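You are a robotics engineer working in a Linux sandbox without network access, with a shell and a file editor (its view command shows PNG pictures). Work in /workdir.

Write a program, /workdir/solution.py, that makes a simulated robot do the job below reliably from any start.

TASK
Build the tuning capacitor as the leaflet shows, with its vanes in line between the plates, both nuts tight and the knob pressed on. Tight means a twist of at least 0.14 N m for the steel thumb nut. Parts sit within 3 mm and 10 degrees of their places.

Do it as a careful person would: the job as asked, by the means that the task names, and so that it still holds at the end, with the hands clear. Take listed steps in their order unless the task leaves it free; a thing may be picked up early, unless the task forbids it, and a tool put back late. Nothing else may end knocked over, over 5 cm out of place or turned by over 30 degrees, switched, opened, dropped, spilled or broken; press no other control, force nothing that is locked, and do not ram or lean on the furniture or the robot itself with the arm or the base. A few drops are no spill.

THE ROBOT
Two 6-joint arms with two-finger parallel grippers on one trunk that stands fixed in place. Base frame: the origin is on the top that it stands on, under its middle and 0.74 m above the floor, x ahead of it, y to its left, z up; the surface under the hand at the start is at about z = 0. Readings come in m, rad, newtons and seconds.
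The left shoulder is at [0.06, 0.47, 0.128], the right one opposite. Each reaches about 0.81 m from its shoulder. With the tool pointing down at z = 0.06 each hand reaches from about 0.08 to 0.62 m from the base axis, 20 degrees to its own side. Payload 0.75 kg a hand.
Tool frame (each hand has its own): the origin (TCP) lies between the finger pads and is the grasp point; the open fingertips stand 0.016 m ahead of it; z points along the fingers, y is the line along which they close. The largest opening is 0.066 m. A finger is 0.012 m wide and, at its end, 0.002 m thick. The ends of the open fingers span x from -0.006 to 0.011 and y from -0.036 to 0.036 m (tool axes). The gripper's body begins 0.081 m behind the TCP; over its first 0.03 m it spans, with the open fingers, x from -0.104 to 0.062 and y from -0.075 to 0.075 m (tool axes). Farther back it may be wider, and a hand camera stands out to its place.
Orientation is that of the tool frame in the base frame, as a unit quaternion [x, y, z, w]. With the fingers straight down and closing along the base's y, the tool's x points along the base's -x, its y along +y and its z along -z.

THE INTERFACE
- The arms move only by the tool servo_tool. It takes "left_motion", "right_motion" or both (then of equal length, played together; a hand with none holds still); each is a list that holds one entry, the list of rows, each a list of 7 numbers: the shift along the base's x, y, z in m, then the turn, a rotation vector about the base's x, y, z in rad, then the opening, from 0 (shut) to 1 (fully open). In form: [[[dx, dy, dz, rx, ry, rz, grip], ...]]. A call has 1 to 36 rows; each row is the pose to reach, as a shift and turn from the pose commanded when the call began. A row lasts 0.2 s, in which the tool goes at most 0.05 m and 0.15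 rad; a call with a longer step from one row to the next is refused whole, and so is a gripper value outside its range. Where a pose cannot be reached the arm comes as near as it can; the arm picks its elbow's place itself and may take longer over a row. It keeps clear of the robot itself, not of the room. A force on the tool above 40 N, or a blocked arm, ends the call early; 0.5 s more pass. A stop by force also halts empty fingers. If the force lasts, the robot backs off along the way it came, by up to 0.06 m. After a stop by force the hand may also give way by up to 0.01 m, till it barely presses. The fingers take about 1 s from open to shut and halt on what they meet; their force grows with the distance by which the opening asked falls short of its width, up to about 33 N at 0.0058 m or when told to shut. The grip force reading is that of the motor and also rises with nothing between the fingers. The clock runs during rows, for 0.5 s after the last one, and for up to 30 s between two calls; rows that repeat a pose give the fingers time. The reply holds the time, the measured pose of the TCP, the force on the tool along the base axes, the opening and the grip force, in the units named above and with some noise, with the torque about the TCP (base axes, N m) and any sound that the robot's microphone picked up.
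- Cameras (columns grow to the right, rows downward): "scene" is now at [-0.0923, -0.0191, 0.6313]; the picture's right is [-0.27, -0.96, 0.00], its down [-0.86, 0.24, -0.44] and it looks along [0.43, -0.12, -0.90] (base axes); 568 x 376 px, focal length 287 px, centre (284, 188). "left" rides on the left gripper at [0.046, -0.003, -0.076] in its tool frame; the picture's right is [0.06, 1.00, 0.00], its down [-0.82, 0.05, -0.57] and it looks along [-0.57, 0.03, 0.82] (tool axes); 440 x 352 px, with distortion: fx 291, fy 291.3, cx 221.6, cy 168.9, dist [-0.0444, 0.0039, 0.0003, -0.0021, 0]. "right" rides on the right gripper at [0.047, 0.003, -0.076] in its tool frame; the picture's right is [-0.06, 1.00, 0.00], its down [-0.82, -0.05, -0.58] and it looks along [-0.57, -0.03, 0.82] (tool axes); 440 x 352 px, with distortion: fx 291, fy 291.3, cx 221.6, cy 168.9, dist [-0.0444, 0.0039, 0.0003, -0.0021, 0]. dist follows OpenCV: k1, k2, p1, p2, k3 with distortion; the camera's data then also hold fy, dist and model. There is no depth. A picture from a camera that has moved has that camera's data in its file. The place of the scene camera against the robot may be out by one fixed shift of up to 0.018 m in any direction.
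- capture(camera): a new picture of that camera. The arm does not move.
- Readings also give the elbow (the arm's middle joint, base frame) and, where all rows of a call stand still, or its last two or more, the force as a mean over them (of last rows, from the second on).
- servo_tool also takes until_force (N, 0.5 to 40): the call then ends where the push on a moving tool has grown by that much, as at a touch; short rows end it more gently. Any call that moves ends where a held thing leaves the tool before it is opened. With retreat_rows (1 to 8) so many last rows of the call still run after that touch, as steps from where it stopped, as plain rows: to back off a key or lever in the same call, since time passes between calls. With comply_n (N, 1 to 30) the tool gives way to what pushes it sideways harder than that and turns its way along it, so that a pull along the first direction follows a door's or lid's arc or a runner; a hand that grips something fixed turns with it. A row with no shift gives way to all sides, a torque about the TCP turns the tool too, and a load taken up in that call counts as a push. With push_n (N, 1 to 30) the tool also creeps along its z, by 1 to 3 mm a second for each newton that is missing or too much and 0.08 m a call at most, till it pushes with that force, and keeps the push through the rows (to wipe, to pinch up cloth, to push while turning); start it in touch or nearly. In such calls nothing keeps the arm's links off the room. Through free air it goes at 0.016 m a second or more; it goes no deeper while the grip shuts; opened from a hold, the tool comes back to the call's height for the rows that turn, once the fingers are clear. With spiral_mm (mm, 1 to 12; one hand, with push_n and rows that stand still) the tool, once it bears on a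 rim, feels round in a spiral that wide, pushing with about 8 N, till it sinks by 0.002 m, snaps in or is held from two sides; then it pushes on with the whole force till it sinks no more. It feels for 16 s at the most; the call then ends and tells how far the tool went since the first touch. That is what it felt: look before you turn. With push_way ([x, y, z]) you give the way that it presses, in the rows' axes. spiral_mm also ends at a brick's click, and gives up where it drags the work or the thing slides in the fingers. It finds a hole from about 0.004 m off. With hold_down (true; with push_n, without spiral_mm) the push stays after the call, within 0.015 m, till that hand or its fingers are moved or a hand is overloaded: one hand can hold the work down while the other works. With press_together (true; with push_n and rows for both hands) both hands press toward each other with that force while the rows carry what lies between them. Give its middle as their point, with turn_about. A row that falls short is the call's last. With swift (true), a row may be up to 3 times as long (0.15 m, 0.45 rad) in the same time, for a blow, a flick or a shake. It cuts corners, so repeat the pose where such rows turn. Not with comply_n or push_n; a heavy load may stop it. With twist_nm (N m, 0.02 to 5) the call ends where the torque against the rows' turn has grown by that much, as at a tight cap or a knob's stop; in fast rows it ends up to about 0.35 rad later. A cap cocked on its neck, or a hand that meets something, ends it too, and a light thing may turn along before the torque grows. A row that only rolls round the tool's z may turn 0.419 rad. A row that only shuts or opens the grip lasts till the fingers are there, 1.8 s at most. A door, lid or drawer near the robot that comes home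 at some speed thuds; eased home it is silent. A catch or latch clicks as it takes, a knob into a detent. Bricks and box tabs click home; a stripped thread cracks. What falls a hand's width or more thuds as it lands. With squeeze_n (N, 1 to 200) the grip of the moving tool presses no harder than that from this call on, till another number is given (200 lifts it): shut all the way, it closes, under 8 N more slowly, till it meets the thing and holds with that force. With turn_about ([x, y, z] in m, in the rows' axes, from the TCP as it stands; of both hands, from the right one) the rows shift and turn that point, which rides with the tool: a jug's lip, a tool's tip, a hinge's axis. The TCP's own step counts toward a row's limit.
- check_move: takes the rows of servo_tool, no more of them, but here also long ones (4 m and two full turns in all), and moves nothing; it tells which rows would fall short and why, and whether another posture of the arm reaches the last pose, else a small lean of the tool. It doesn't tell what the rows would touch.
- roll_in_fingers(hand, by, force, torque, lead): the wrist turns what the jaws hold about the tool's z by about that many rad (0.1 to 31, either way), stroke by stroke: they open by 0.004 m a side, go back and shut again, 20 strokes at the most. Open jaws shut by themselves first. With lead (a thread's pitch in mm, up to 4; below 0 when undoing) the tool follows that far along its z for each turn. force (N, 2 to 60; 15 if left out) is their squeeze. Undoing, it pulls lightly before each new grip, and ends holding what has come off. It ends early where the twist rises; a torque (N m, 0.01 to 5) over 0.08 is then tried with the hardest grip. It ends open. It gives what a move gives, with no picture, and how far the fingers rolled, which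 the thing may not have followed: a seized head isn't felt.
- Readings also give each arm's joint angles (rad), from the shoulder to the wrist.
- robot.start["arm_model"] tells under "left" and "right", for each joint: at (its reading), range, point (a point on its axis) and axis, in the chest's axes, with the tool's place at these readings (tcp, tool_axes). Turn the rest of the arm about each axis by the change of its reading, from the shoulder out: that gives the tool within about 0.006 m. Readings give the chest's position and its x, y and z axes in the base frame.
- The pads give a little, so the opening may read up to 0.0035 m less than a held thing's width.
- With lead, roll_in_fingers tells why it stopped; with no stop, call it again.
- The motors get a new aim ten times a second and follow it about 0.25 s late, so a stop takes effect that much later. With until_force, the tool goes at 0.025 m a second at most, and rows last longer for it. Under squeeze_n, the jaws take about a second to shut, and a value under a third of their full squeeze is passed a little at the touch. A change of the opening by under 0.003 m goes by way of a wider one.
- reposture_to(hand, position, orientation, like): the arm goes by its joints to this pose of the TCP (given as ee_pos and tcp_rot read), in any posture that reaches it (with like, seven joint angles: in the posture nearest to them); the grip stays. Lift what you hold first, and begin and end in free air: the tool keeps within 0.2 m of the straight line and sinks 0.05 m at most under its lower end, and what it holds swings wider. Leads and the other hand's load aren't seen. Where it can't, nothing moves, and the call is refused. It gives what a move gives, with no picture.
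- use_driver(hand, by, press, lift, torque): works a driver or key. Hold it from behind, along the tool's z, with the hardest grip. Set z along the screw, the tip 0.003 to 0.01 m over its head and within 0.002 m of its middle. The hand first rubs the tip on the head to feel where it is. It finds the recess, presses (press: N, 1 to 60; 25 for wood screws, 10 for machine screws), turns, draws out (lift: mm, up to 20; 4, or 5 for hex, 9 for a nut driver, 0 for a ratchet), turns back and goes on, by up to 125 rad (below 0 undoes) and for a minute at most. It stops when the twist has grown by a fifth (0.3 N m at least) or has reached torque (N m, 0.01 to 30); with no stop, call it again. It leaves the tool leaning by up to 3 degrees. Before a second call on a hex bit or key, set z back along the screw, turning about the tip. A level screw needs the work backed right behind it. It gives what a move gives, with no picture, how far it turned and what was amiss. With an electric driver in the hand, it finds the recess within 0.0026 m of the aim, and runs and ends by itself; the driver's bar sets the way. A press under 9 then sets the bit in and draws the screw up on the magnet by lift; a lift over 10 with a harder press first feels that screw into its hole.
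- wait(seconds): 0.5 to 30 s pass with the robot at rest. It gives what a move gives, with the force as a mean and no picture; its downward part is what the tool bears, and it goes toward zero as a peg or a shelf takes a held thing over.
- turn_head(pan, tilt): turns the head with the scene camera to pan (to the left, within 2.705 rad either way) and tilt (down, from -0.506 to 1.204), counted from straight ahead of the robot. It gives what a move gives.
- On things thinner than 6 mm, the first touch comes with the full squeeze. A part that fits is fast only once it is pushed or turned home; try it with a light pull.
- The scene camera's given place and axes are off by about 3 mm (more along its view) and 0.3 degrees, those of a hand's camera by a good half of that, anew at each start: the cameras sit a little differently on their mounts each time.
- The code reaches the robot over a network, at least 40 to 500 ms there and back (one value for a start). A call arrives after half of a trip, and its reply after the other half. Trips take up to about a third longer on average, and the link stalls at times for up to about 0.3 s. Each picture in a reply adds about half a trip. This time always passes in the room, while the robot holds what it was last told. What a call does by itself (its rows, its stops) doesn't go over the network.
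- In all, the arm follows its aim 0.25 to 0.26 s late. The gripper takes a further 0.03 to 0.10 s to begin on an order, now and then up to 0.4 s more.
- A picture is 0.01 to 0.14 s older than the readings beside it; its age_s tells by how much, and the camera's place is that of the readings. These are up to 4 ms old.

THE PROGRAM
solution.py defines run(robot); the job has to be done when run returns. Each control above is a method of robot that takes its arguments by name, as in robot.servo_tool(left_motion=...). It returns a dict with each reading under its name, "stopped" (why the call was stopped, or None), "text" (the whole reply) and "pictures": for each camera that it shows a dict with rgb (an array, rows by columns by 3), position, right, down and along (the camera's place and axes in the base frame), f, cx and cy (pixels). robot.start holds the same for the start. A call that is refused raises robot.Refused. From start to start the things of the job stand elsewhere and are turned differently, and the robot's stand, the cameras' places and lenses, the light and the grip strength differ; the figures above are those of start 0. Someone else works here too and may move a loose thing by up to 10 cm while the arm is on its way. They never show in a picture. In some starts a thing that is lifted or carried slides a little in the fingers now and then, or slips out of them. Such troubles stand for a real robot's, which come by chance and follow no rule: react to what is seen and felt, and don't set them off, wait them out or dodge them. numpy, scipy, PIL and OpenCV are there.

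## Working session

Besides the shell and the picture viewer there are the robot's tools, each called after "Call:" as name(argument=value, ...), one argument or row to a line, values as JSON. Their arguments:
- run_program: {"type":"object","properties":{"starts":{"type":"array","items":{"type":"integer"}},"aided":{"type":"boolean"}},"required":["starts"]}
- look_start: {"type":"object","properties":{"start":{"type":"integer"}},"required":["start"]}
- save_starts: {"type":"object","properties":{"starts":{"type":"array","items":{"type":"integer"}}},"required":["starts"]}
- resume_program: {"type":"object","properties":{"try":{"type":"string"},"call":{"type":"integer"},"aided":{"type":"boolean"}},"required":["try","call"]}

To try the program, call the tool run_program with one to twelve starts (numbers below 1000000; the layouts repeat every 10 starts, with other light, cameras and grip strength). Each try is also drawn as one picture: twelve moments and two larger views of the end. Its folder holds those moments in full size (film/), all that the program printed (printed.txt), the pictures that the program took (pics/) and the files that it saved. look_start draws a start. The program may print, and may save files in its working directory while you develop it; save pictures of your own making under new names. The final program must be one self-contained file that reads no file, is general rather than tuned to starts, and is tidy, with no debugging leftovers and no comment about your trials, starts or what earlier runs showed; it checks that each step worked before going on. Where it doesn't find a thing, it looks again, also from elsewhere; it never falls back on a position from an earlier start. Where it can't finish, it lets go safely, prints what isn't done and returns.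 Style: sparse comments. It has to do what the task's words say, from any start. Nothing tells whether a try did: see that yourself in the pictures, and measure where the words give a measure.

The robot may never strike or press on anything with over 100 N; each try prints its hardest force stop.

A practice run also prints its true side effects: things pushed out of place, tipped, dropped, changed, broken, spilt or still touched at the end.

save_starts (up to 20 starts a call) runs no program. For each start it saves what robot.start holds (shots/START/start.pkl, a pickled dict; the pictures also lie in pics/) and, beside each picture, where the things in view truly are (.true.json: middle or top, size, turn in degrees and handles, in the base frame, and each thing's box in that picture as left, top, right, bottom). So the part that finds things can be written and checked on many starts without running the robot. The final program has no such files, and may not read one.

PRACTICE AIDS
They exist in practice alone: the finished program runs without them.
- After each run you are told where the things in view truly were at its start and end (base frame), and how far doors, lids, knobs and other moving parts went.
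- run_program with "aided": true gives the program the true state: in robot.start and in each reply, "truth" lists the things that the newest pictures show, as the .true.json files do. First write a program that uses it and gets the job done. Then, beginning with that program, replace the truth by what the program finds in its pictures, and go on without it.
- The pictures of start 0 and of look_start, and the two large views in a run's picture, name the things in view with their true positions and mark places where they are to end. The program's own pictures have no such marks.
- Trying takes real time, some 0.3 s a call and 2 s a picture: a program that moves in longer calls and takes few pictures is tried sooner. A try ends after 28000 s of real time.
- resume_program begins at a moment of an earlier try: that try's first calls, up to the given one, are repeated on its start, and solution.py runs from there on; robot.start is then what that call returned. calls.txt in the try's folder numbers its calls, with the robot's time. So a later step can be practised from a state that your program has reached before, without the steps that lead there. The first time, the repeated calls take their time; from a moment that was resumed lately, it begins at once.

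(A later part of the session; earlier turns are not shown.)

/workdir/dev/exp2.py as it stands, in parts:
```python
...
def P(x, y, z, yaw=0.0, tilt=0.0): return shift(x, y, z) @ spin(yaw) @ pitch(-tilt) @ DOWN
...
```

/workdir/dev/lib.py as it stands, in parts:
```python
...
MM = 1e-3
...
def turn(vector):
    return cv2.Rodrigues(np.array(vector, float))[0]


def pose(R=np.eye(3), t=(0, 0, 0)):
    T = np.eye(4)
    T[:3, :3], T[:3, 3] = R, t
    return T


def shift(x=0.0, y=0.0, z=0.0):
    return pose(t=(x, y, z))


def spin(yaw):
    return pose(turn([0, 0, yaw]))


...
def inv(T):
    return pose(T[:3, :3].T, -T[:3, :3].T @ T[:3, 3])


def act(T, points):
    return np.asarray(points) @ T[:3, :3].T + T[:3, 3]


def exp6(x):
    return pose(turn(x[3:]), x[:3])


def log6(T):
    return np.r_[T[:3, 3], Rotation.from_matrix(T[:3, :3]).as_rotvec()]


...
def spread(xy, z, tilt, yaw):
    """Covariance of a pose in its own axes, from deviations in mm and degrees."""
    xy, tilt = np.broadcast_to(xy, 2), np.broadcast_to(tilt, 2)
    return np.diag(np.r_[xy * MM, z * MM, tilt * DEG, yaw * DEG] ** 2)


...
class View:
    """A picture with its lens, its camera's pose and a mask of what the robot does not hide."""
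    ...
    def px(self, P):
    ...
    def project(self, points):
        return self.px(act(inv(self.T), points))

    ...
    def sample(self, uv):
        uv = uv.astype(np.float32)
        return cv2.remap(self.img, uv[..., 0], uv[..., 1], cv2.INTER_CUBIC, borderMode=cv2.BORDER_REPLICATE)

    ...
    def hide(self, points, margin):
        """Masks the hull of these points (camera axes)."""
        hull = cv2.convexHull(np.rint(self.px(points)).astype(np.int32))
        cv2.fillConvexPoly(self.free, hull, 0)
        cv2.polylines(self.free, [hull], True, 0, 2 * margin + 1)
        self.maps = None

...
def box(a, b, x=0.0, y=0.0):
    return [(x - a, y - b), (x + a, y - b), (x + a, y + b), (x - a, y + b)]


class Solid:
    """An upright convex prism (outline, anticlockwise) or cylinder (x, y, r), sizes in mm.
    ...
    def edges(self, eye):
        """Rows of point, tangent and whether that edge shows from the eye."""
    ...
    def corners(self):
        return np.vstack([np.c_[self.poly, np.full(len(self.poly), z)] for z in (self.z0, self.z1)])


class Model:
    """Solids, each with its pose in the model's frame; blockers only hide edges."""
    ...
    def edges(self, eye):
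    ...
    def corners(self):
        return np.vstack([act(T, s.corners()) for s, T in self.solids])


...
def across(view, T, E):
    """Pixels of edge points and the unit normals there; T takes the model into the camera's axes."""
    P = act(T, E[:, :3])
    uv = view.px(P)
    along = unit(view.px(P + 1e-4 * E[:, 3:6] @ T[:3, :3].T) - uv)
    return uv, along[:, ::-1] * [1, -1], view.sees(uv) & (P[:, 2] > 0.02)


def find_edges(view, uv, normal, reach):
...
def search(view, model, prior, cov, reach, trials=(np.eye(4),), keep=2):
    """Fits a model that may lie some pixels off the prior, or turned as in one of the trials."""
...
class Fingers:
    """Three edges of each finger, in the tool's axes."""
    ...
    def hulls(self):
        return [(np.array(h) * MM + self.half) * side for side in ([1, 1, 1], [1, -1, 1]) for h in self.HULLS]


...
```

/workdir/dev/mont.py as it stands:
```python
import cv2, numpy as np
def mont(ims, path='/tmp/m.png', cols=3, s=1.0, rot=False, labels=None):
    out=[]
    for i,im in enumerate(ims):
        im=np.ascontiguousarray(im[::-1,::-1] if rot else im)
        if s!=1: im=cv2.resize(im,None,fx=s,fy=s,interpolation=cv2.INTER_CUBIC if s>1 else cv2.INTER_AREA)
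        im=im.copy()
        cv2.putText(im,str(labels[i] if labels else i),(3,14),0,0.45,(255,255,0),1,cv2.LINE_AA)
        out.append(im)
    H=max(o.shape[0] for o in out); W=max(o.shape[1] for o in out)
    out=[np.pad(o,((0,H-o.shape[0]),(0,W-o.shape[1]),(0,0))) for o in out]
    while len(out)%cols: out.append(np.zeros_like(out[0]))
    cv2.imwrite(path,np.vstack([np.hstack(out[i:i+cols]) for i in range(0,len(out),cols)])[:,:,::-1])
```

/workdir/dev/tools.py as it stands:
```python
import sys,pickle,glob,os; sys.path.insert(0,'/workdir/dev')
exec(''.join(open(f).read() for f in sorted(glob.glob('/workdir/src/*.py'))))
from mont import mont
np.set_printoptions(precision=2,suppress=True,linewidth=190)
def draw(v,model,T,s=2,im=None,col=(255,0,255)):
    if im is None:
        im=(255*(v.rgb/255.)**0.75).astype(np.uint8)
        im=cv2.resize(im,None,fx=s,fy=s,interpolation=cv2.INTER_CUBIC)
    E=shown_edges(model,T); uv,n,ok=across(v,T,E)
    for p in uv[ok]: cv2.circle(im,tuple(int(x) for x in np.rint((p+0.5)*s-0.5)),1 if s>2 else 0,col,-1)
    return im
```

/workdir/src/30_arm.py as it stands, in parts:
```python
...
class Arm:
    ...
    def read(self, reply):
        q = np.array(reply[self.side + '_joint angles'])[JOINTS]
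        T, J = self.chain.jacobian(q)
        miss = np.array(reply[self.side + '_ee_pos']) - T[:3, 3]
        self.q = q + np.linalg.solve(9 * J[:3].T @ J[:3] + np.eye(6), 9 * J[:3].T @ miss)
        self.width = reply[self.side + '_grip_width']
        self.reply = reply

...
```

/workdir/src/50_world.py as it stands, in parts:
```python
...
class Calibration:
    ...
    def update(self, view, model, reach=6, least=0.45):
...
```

View /tmp/m1.png

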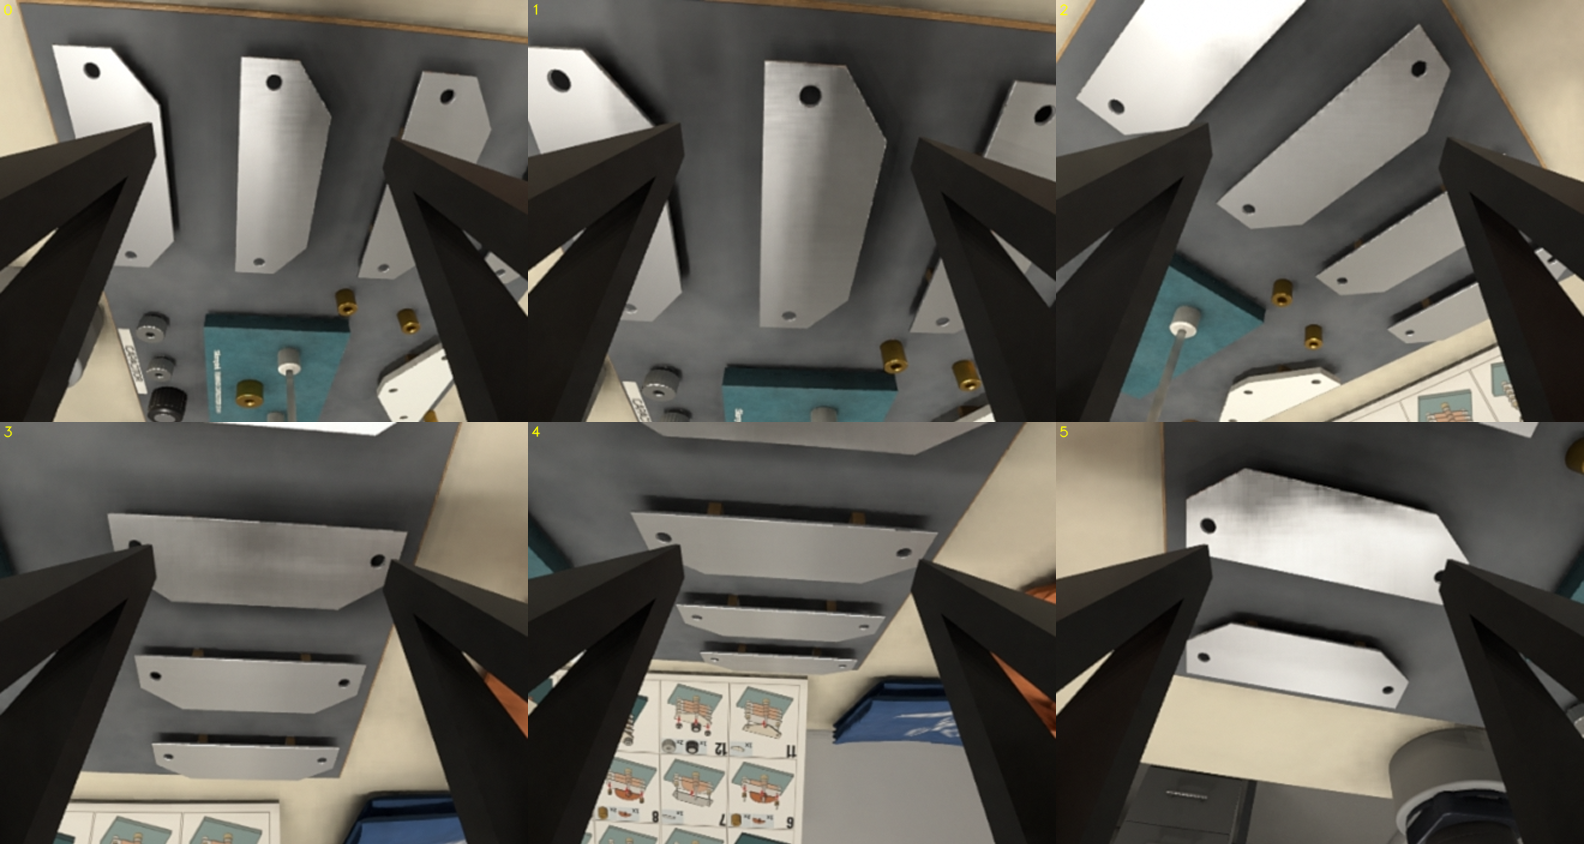

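View /tmp/m2.png

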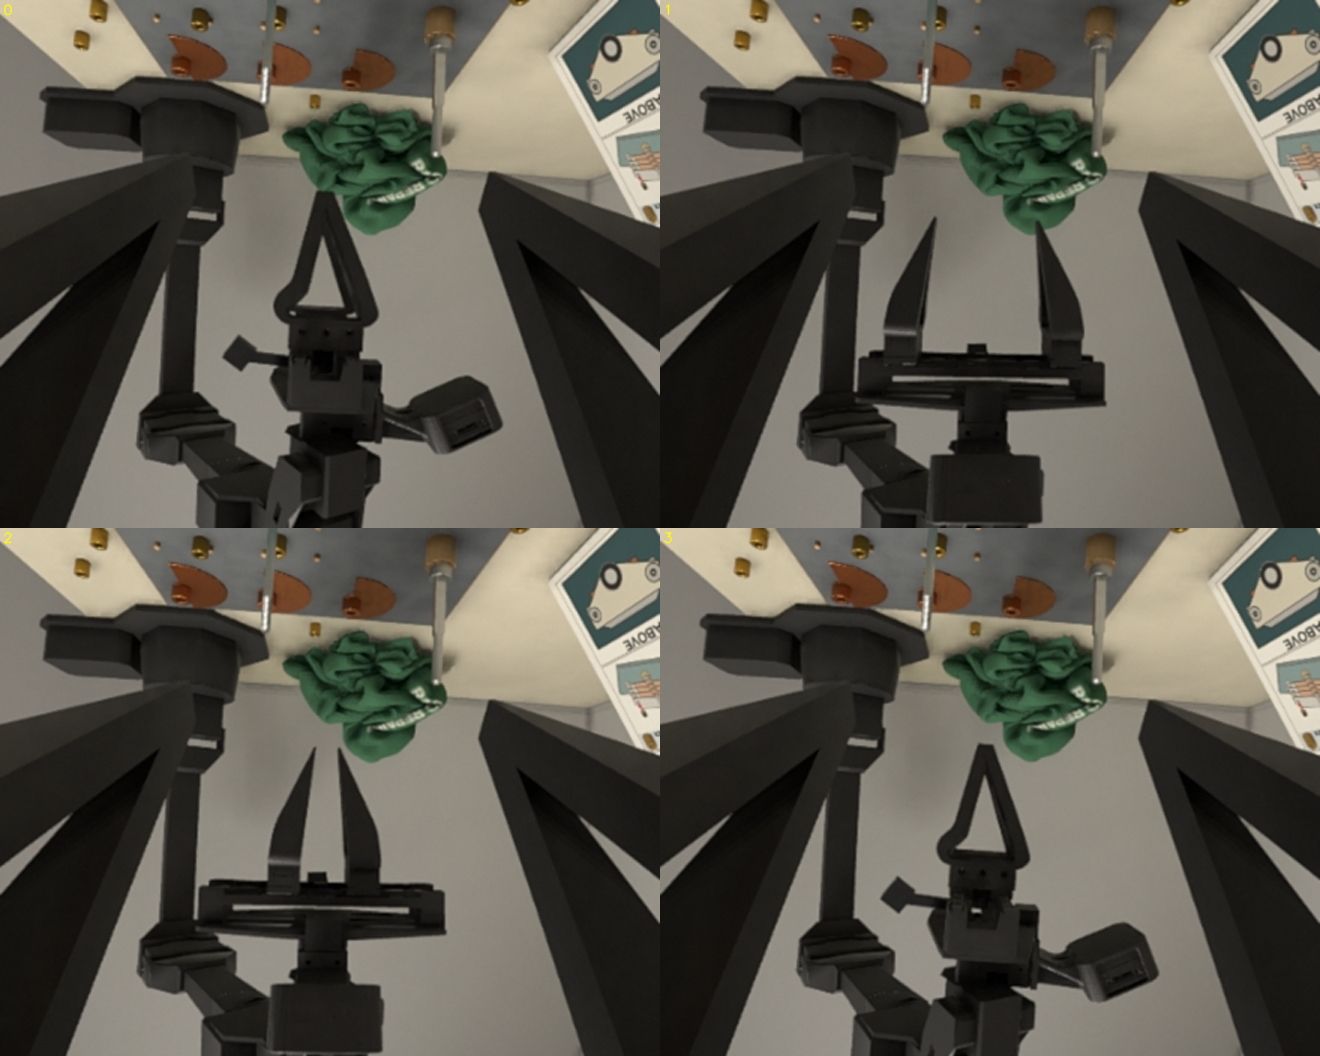

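View /tmp/m3.png

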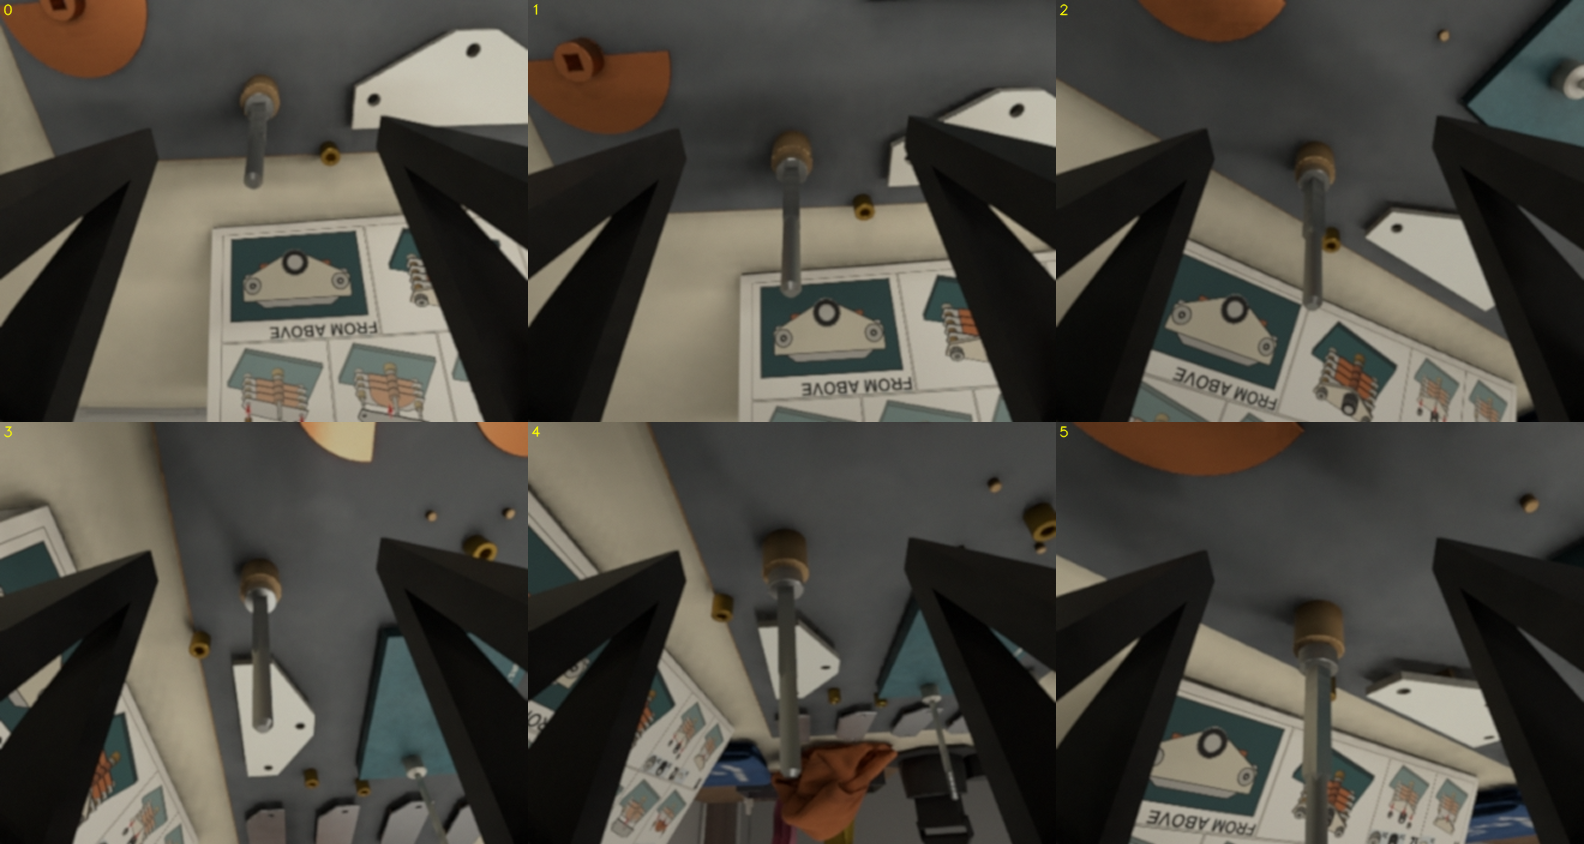

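View /tmp/m4.png

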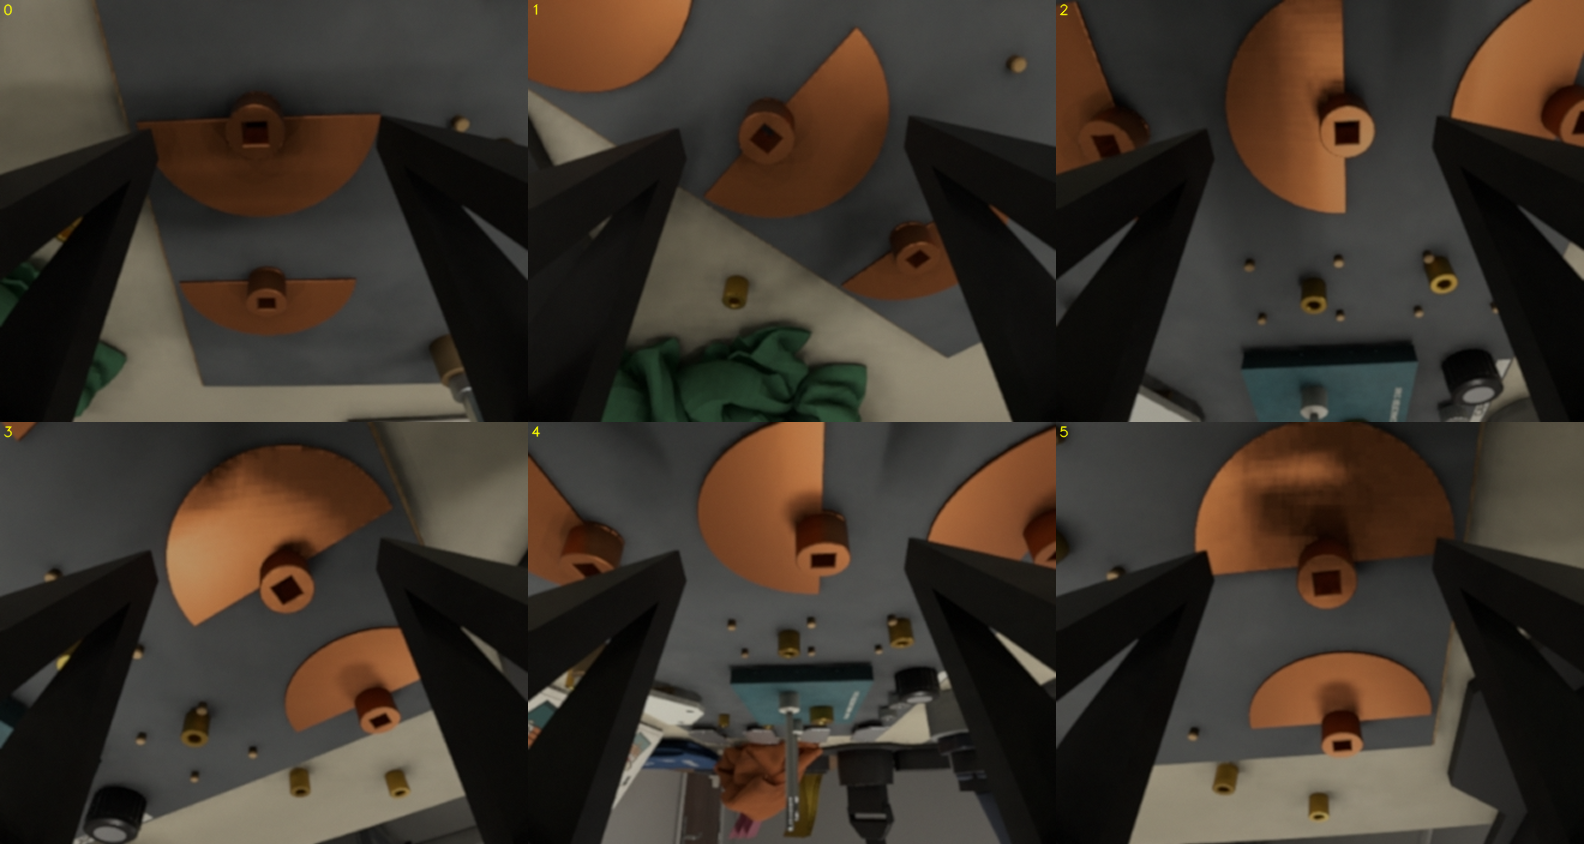

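View /tmp/m5.png

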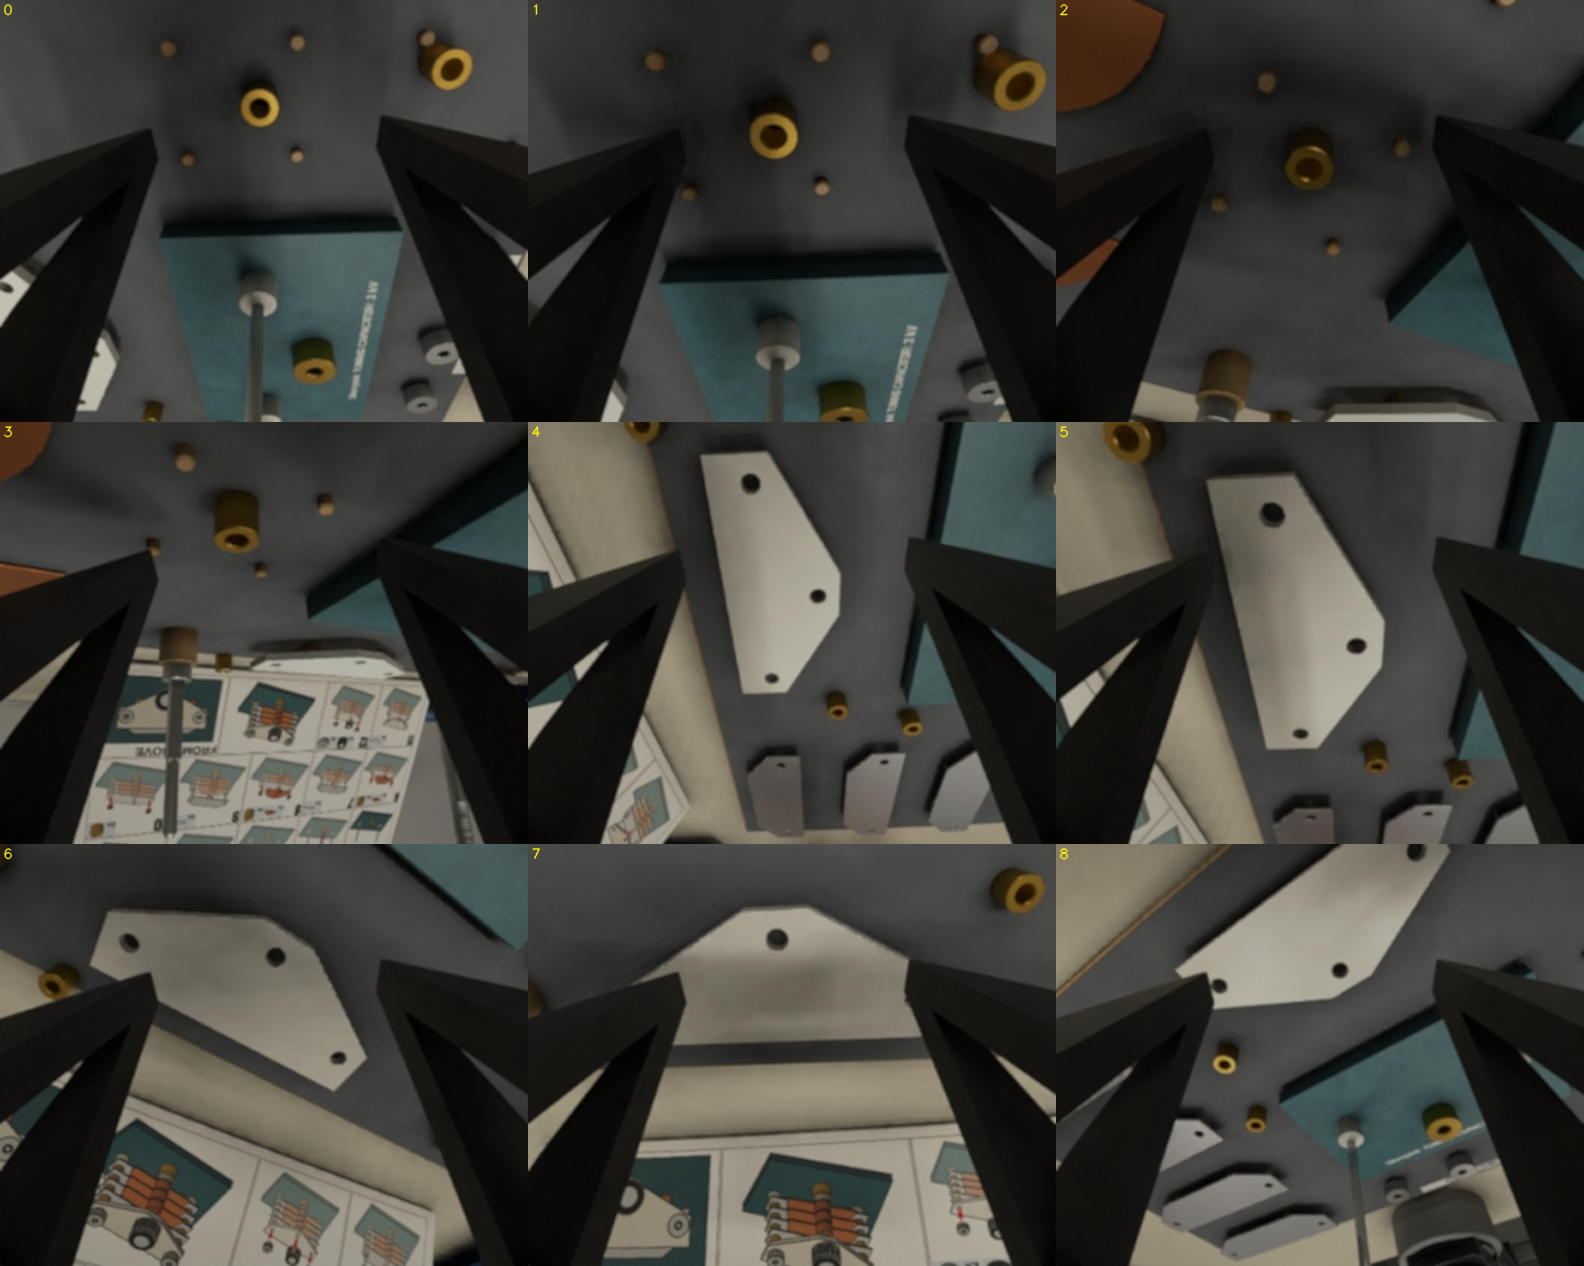

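View /tmp/m6.png

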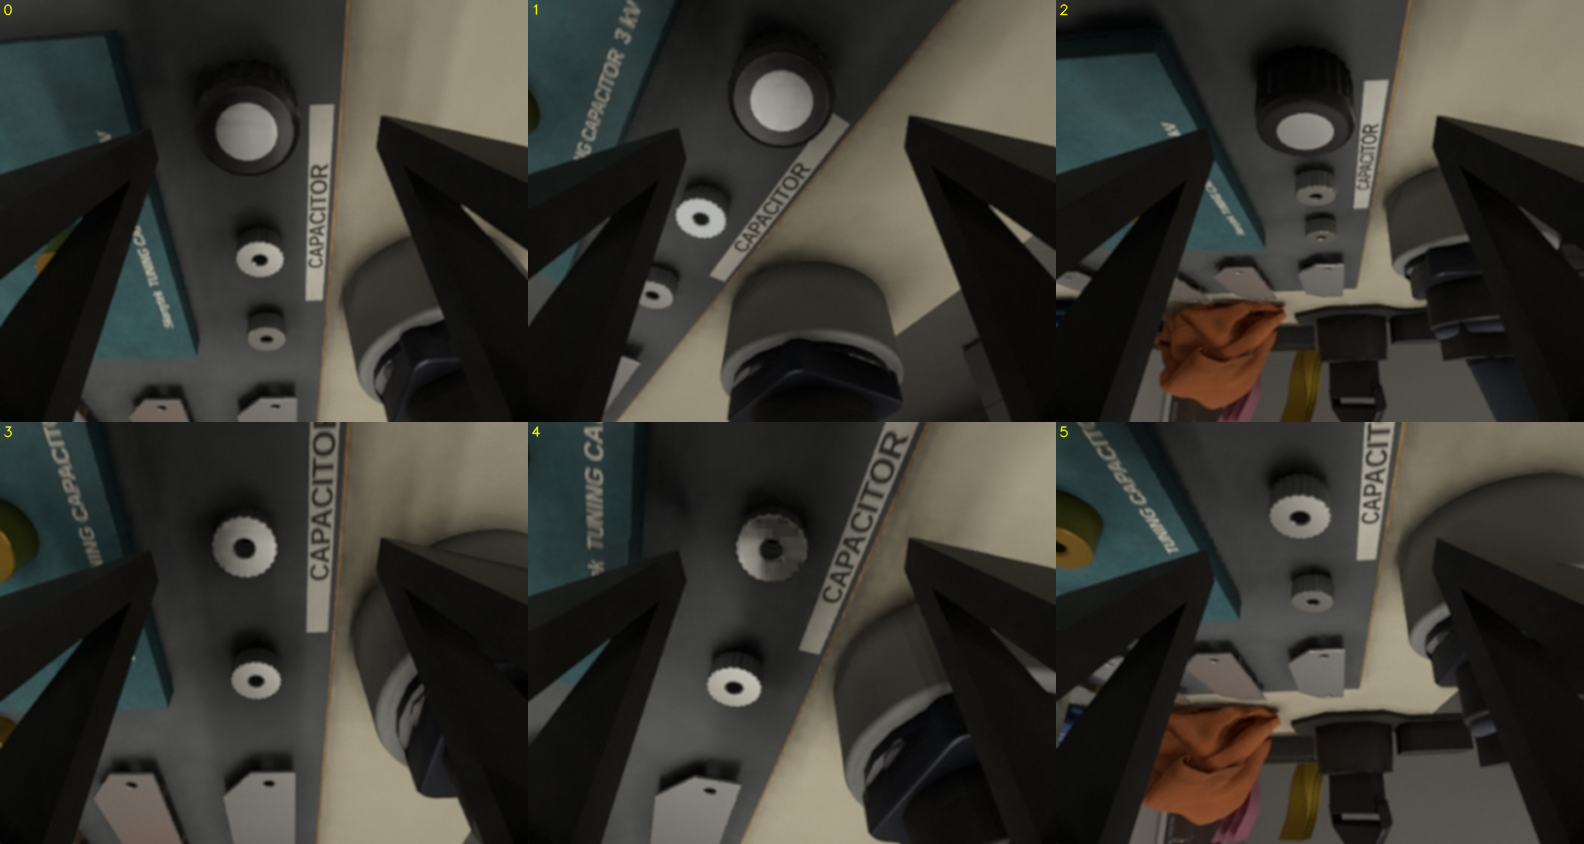

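```bash
cd /workdir && cat >> dev/tools.py <<'E'
def view_of(d):
    T=d['T']
    v=View(dict(rgb=cv2.imdecode(d['png'],1),f=d['f'][0],fy=d['f'][1],cx=d['c'][0]+.5,cy=d['c'][1]+.5,dist=d['dist'],right=T[:3,0],down=T[:3,1],along=T[:3,2],position=T[:3,3]))
    v.__dict__.update({k:d[k] for k in d if k not in('png','f','c','dist','T')})
    if 'hand' in d and d['hand'] is not None:
        for hull in Fingers(d['width']).hulls(): v.hide(act(d['hand'],hull),3)
    return v
def load(run):
    D=pickle.load(open(glob.glob('/workdir/runs/%s/log.pkl'%run)[0],'rb')); return D
def rect(v,T,a,b,s=5,grid=10):
    xs,ys=np.meshgrid(np.arange(-a,a,1/s),np.arange(b,-b,-1/s))
    uv=v.project(act(T,np.stack([xs,ys,0*xs],-1)*MM))
    im=(255*(v.sample(uv).clip(0,255)/255.)**.7).astype(np.uint8)
    for k in range(-int(a//grid),int(a//grid)+1):
        for j in range(-int(b//grid),int(b//grid)+1):
            cv2.circle(im,(int((k*grid+a)*s),int((b-j*grid)*s)),2 if k==0 or j==0 else 1,(0,255,0),-1)
    return im
E
cat > /tmp/a.py <<'E'
exec(open('/workdir/dev/tools.py').read())
D=load('005_start0'); V=[view_of(d) for d in D['views']]
mont([rect(V[11],shift(.185,.141,.021)@spin(-np.pi/2),75,35),rect(V[37],shift(.328,-.068,.025)@spin(-np.pi/2),75,35),rect(V[28],shift(.19,-.305,.011)@spin(-np.pi/2),75,50),rect(V[28],shift(.19,-.305,.025)@spin(-np.pi/2),75,50)],cols=2)
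E
python3 /tmp/a.py
```

```text
(no output)
```

View /tmp/m.png

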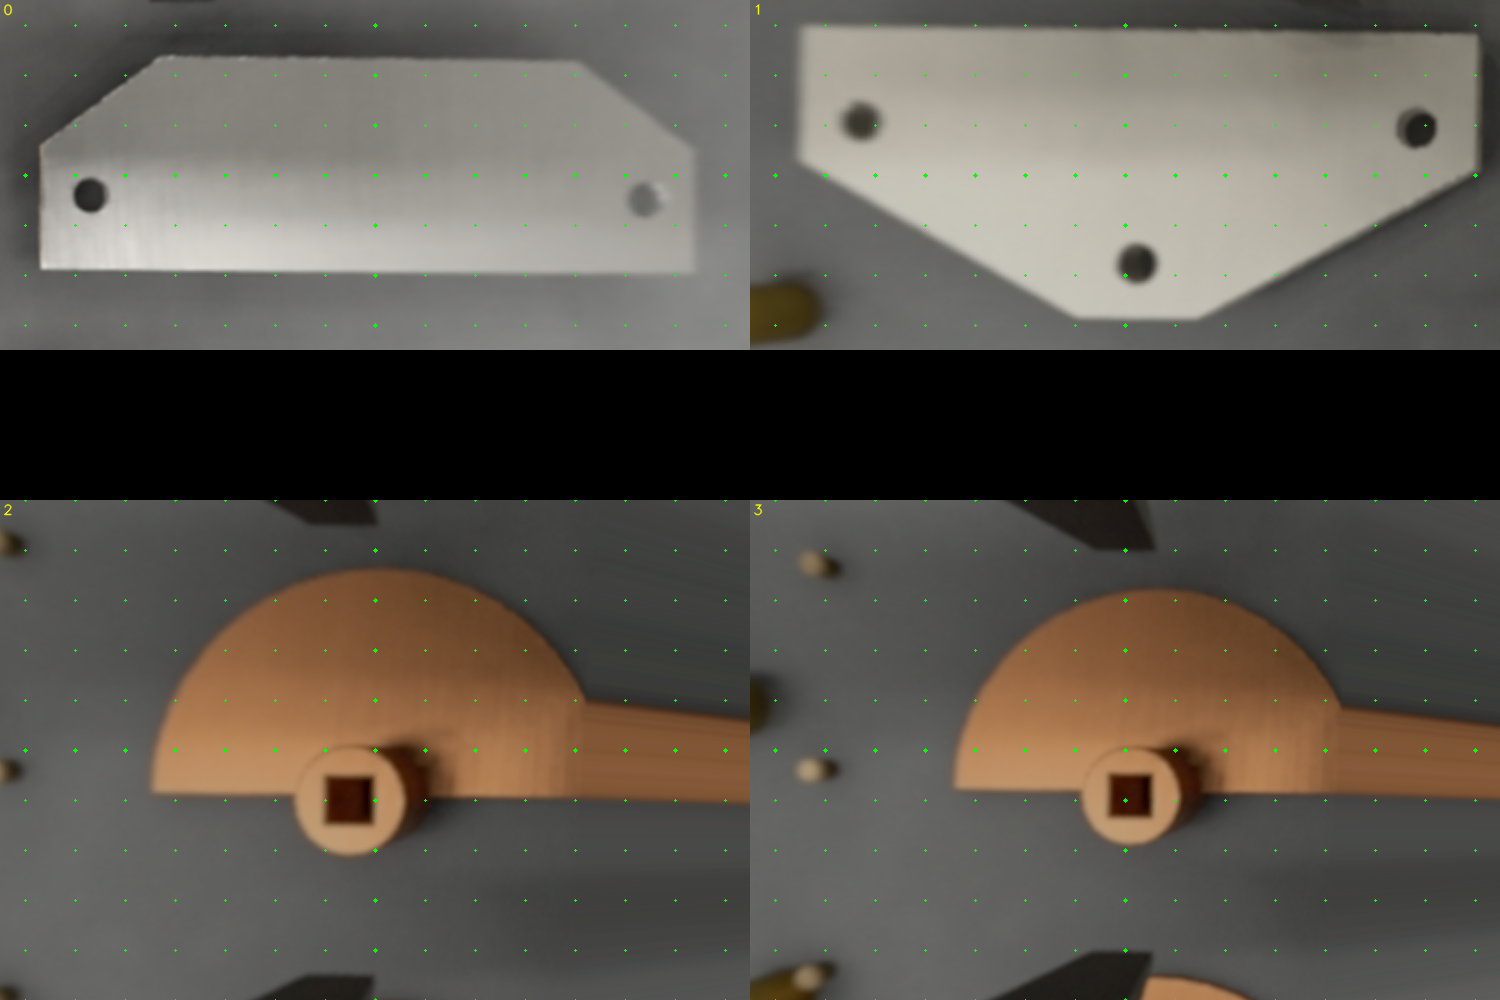

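```bash
cd /workdir && cat >> dev/tools.py <<'E'
def bundle(make,p0,views,Tws,sig=None,its=(5,3,2,1.5,1.5,1.5),loc=None,show=True):
    """views: list of lists (one per world pose)."""
    names=list(p0); p=np.array([p0[k] for k in names],float); p00=p.copy()
    sig=np.array([(sig or {}).get(k,1.0) for k in names])
    loc=np.sqrt(np.diag(spread(.25,.25,.15,.15) if loc is None else loc))
    flat=[(g,v) for g,vs in enumerate(views) for v in vs]
    Tws=list(Tws); dl=np.zeros((len(flat),6)); n=len(p); G=len(Tws); N=n+6*G+6*len(flat)
    for reach in its:
        M=make(**dict(zip(names,p))); Ms=[make(**dict(zip(names,p+1e-3*e))) for e in np.eye(n)]
        H=np.zeros((N,N)); b=np.zeros(N); res=[]
        for k,(g,v) in enumerate(flat):
            T=inv(v.T)@Tws[g]@exp6(dl[k]); eye=inv(T)[:3,3]
            A=M.edges(eye); on=A[:,6]>0; uv,nr,ok=across(v,T,A); on&=ok
            if on.sum()<5: continue
            f,w=find_edges(v,uv[on],nr[on],reach); r=((f-uv[on])*nr[on]).sum(1)
            J=np.zeros((on.sum(),N))
            for i,m in enumerate(Ms):
                B=m.edges(eye)
                if len(B)==len(A): J[:,i]=((v.px(act(T,B[on,:3]))-uv[on])*nr[on]).sum(1)/1e-3
            for i,d in enumerate(np.eye(6)*1e-5):
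                J[:,n+6*g+i]=J[:,n+6*G+6*k+i]=((v.px(act(T@exp6(d),A[on,:3]))-uv[on])*nr[on]).sum(1)/1e-5
            u=w/(1+(r/max(.35,reach/4))**2)/.4
            H+=(J.T*u)@J; b+=J.T@(u*r); res.append((w*(abs(r)<.8)).mean())
        W=np.r_[sig**-2,np.tile(np.r_[[.02]*3,.003,.003,.1]**-2,G),np.tile(loc**-2,len(flat))]
        b-=W*np.r_[p-p00,np.zeros(6*G),dl.ravel()]; H+=np.diag(W)
        x=np.linalg.solve(H,b); p+=x[:n]; dl+=x[n+6*G:].reshape(-1,6)
        Tws=[T@exp6(x[n+6*g:n+6*g+6]) for g,T in enumerate(Tws)]
    sd=np.sqrt(np.diag(np.linalg.inv(H)))[:n]
    if show:
        print(' '.join('%s=%.2f(%.2f)'%t for t in zip(names,p,sd))); print('scores',np.array(res)); print('poses',[log6(T)*1e3 for T in Tws]); print('local rms',dl.std(0)*1e3)
    M=make(**dict(zip(names,p)))
    return M,[(v,inv(v.T)@Tws[g]@exp6(dl[k])) for k,(g,v) in enumerate(flat)]
def crop(v,M,T,s=4,half=60):
    im=draw(v,M,T,s); c=v.px(act(T,M.corners())).mean(0)
    im=np.pad(im,((half*s,half*s),(half*s,half*s),(0,0))); x,y=(c.clip(0,[v.w,v.h])*s).astype(int)
    return im[y:y+2*half*s,x:x+2*half*s]
E
cat > dev/geo4.py <<'E'
exec(open('/workdir/dev/tools.py').read())
DD=[load('005_start0'),load('005_start10')]; VV=[[view_of(d) for d in D['views']] for D in DD]
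def tag(t,sl=slice(None)): return [[v for v in V if v.tag==t][sl] for V in VV]
def init(M,vs,T,cov=spread(8,2,.2,3),reach=30):
    out=[]
    for V in vs:
        f=search(V[0],M,inv(V[0].T)@T,cov,reach); out.append(V[0].T@f.T)
    return out
if __name__=='__main__':
    def plate(a=-15,b=28,c=10,d=42,L=66,h=56,r=3.5): return Model([Solid([(a,-L),(c,-L),(b,-d),(b,d),(c,L),(a,L)],0,2,[(0,h,r),(0,-h,r)],use='tch',step=3)])
    vs=tag('plate'); M,F=bundle(plate,dict(a=-15,b=28,c=10,d=42,L=66,h=56,r=3.5),vs,init(plate(),vs,shift(.18,.141,.019)))
    def end(a=19,b=-39,c=-8.5,d=12,L=68,h=56,r=4,s=-28,rs=4): return Model([Solid([(a,-L),(a,L),(c,L),(b,d),(b,-d),(c,-L)],0,6,[(0,h,r),(0,-h,r),(s,0,rs)],use='tch',step=3)])
    vs=tag('end'); M,F=bundle(end,dict(a=19,b=-39,c=-8.5,d=12,L=68,h=56,r=4,s=-28,rs=4),vs,init(end(),vs,shift(.338,-.07,.019)))
    def vane(R=45.5,x0=0,t=2,r=10,H=16,s=4.4):
        a=np.linspace(-np.pi/2,np.pi/2,25); P=np.c_[R*np.cos(a),R*np.sin(a)]; P[[0,-1],0]=x0
        return Model([Solid(P,0,t,use='tc',step=4),Solid((0,0,r),2,H,[box(s,s)],use='tcsh',step=2)])
    vs=tag('vane'); M,F=bundle(vane,dict(R=45.5,x0=0,t=2,r=10,H=16,s=4.4),vs,init(vane(),vs,shift(.181,-.305,.009)))
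    def sleeve(r=7,h=3.6,H=14): return Model([Solid((0,0,r),0,H,[(0,0,h)],use='tcsbh',step=1.6)])
    vs=tag('sleeve'); M,F=bundle(sleeve,dict(r=7,h=3.6,H=14),vs,init(sleeve(),vs,shift(.2,-.21,.009)))
    def nut(r=11,h=3.5,H=14): return Model([Solid((0,0,r),0,H,[(0,0,h)],use='tcsh',step=2)])
    vs=tag('nut',slice(3,6)); M,F=bundle(nut,dict(r=11,h=3.5,H=14),vs,init(nut(),vs,shift(.1,-.056,.009)))
    ims=[crop(v,M,T) for v,T in F[:3]]
    def knob(r=18,h=10.5,H=23,H0=20,r1=16): return Model([Solid((0,0,r),0,H0,use='tsb',step=3),Solid((0,0,h),H-.1,H,use='tc',step=2)])
    vs=tag('nut',slice(0,3)); M,F=bundle(knob,dict(r=18,h=10.5,H=23,H0=20),vs,init(knob(),vs,shift(.1,-.121,.009)))
    ims+=[crop(v,M,T) for v,T in F[3:]]
    mont(ims)
E
python3 dev/geo4.py
```

```text
a=-15.00(0.05) b=28.23(0.06) c=10.12(0.09) d=42.12(0.11) L=66.13(0.08) h=56.12(0.07) r=3.31(0.03)
scores [1.   0.99 1.   0.99 0.97 1.   1.   0.97 1.   1.   0.93 1.  ]
poses [array([180.31, 141.47,  17.48,   3.97,  -3.91,  -8.61]), array([179.67, 140.33,  18.82,   3.59,  -1.82, -13.36])]
local rms [0.18 0.28 0.08 1.21 1.03 0.54]
a=19.25(0.05) b=-39.26(0.06) c=-8.15(0.06) d=12.27(0.11) L=68.00(1.00) h=56.32(0.05) r=4.10(0.03) s=-28.16(0.06) rs=4.09(0.03)
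scores [0.99 1.   0.99 0.92 0.99 1.   0.99 0.97 0.95 0.95]
poses [array([338.62, -69.37,  17.28,  -0.28,   0.88, -11.66]), array([336.67, -69.37,  17.91,  -0.04,   1.94, -15.32])]
local rms [0.27 0.12 0.11 0.45 0.57 0.49]
R=46.03(0.06) x0=0.01(0.04) t=1.97(0.71) r=9.79(0.02) H=16.03(0.71) s=4.43(0.03)
scores [0.66 0.83 0.82 0.94 0.87 0.88 0.83 0.94 0.84 0.94 0.84 0.93]
poses [array([ 180.66, -305.26,    7.37,    0.79,   -7.53,  -12.19]), array([ 179.23, -305.83,    7.8 ,   -0.9 ,   -6.76,  -15.45])]
local rms [0.19 0.19 0.24 0.79 0.73 0.64]
r=6.84(0.02) h=3.73(0.03) H=13.86(0.11)
scores [0.8  0.78 0.63 0.84 0.84 0.73 0.76 0.86]
poses [array([ 201.12, -210.21,    7.45,   -2.64,   -1.11,    0.08]), array([ 199.29, -210.58,    7.5 ,   -4.89,    0.43,    0.03])]
local rms [0.19 0.42 0.2  0.51 0.28 0.  ]
r=10.56(0.05) h=3.58(0.04) H=14.00(1.00)
scores [0.92 0.6  0.79 0.84 0.78 0.77]
poses [array([102.78, -56.32,   8.44,   3.17,  -1.8 ,   0.12]), array([101.14, -57.44,   9.48,   3.11,   1.  ,   0.08])]
local rms [0.1  0.09 0.07 0.29 0.15 0.  ]
r=17.74(0.07) h=9.90(0.04) H=22.47(0.18) H0=19.65(0.23)
scores [0.68 0.63 0.69 0.72 0.72 0.78]
poses [array([ 101.87, -121.25,    9.26,    2.13,   -5.04,    0.  ]), array([ 100.2 , -122.27,    9.76,    1.77,   -5.17,   -0.12])]
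local rms [0.11 0.09 0.06 0.69 0.37 0.  ]
```

View /tmp/m.png

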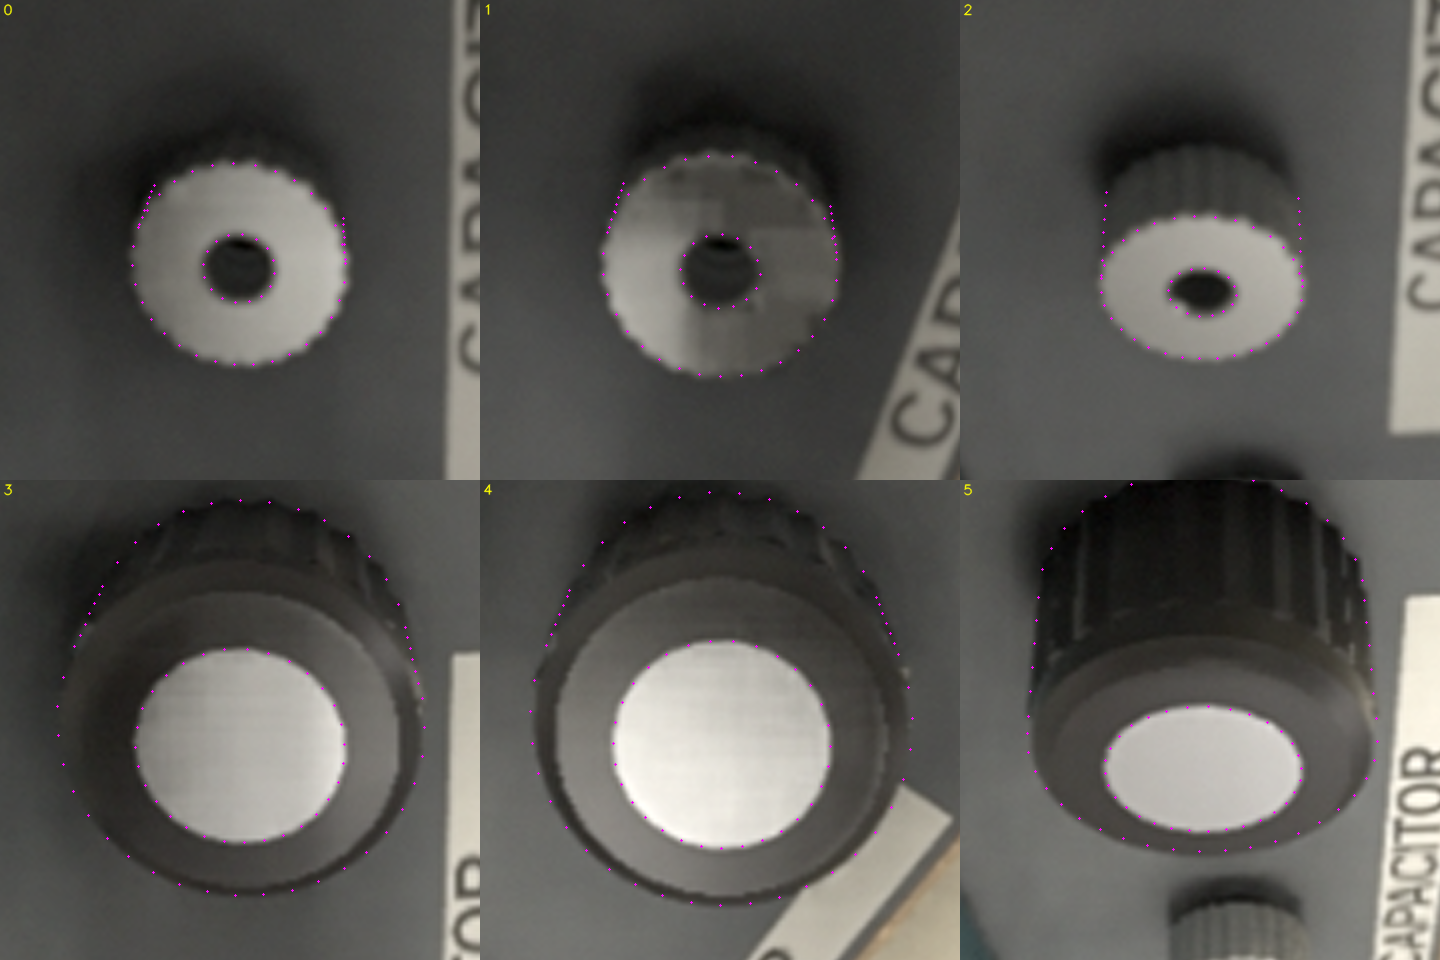

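```bash
cd /workdir && cat > /tmp/a.py <<'E'
exec(open('/workdir/dev/geo4.py').read().split("if __name__")[0])
vs=tag('shaft')
def side(v,c,s=6):
    d=v.T[:2,3]-c; a=np.arctan2(d[1],d[0])
    T=shift(*c,.009+.06)@spin(a+np.pi/2)@pose(turn([np.pi/2,0,0]))
    return rect(v,T,20,70,s)
mont([side(v,np.array([.3335,-.1975])) for v in vs[0][2:]]+[side(v,np.array([.332,-.198])) for v in vs[1][3:]],cols=7)
E
python3 /tmp/a.py
```

```text
(no output)
```

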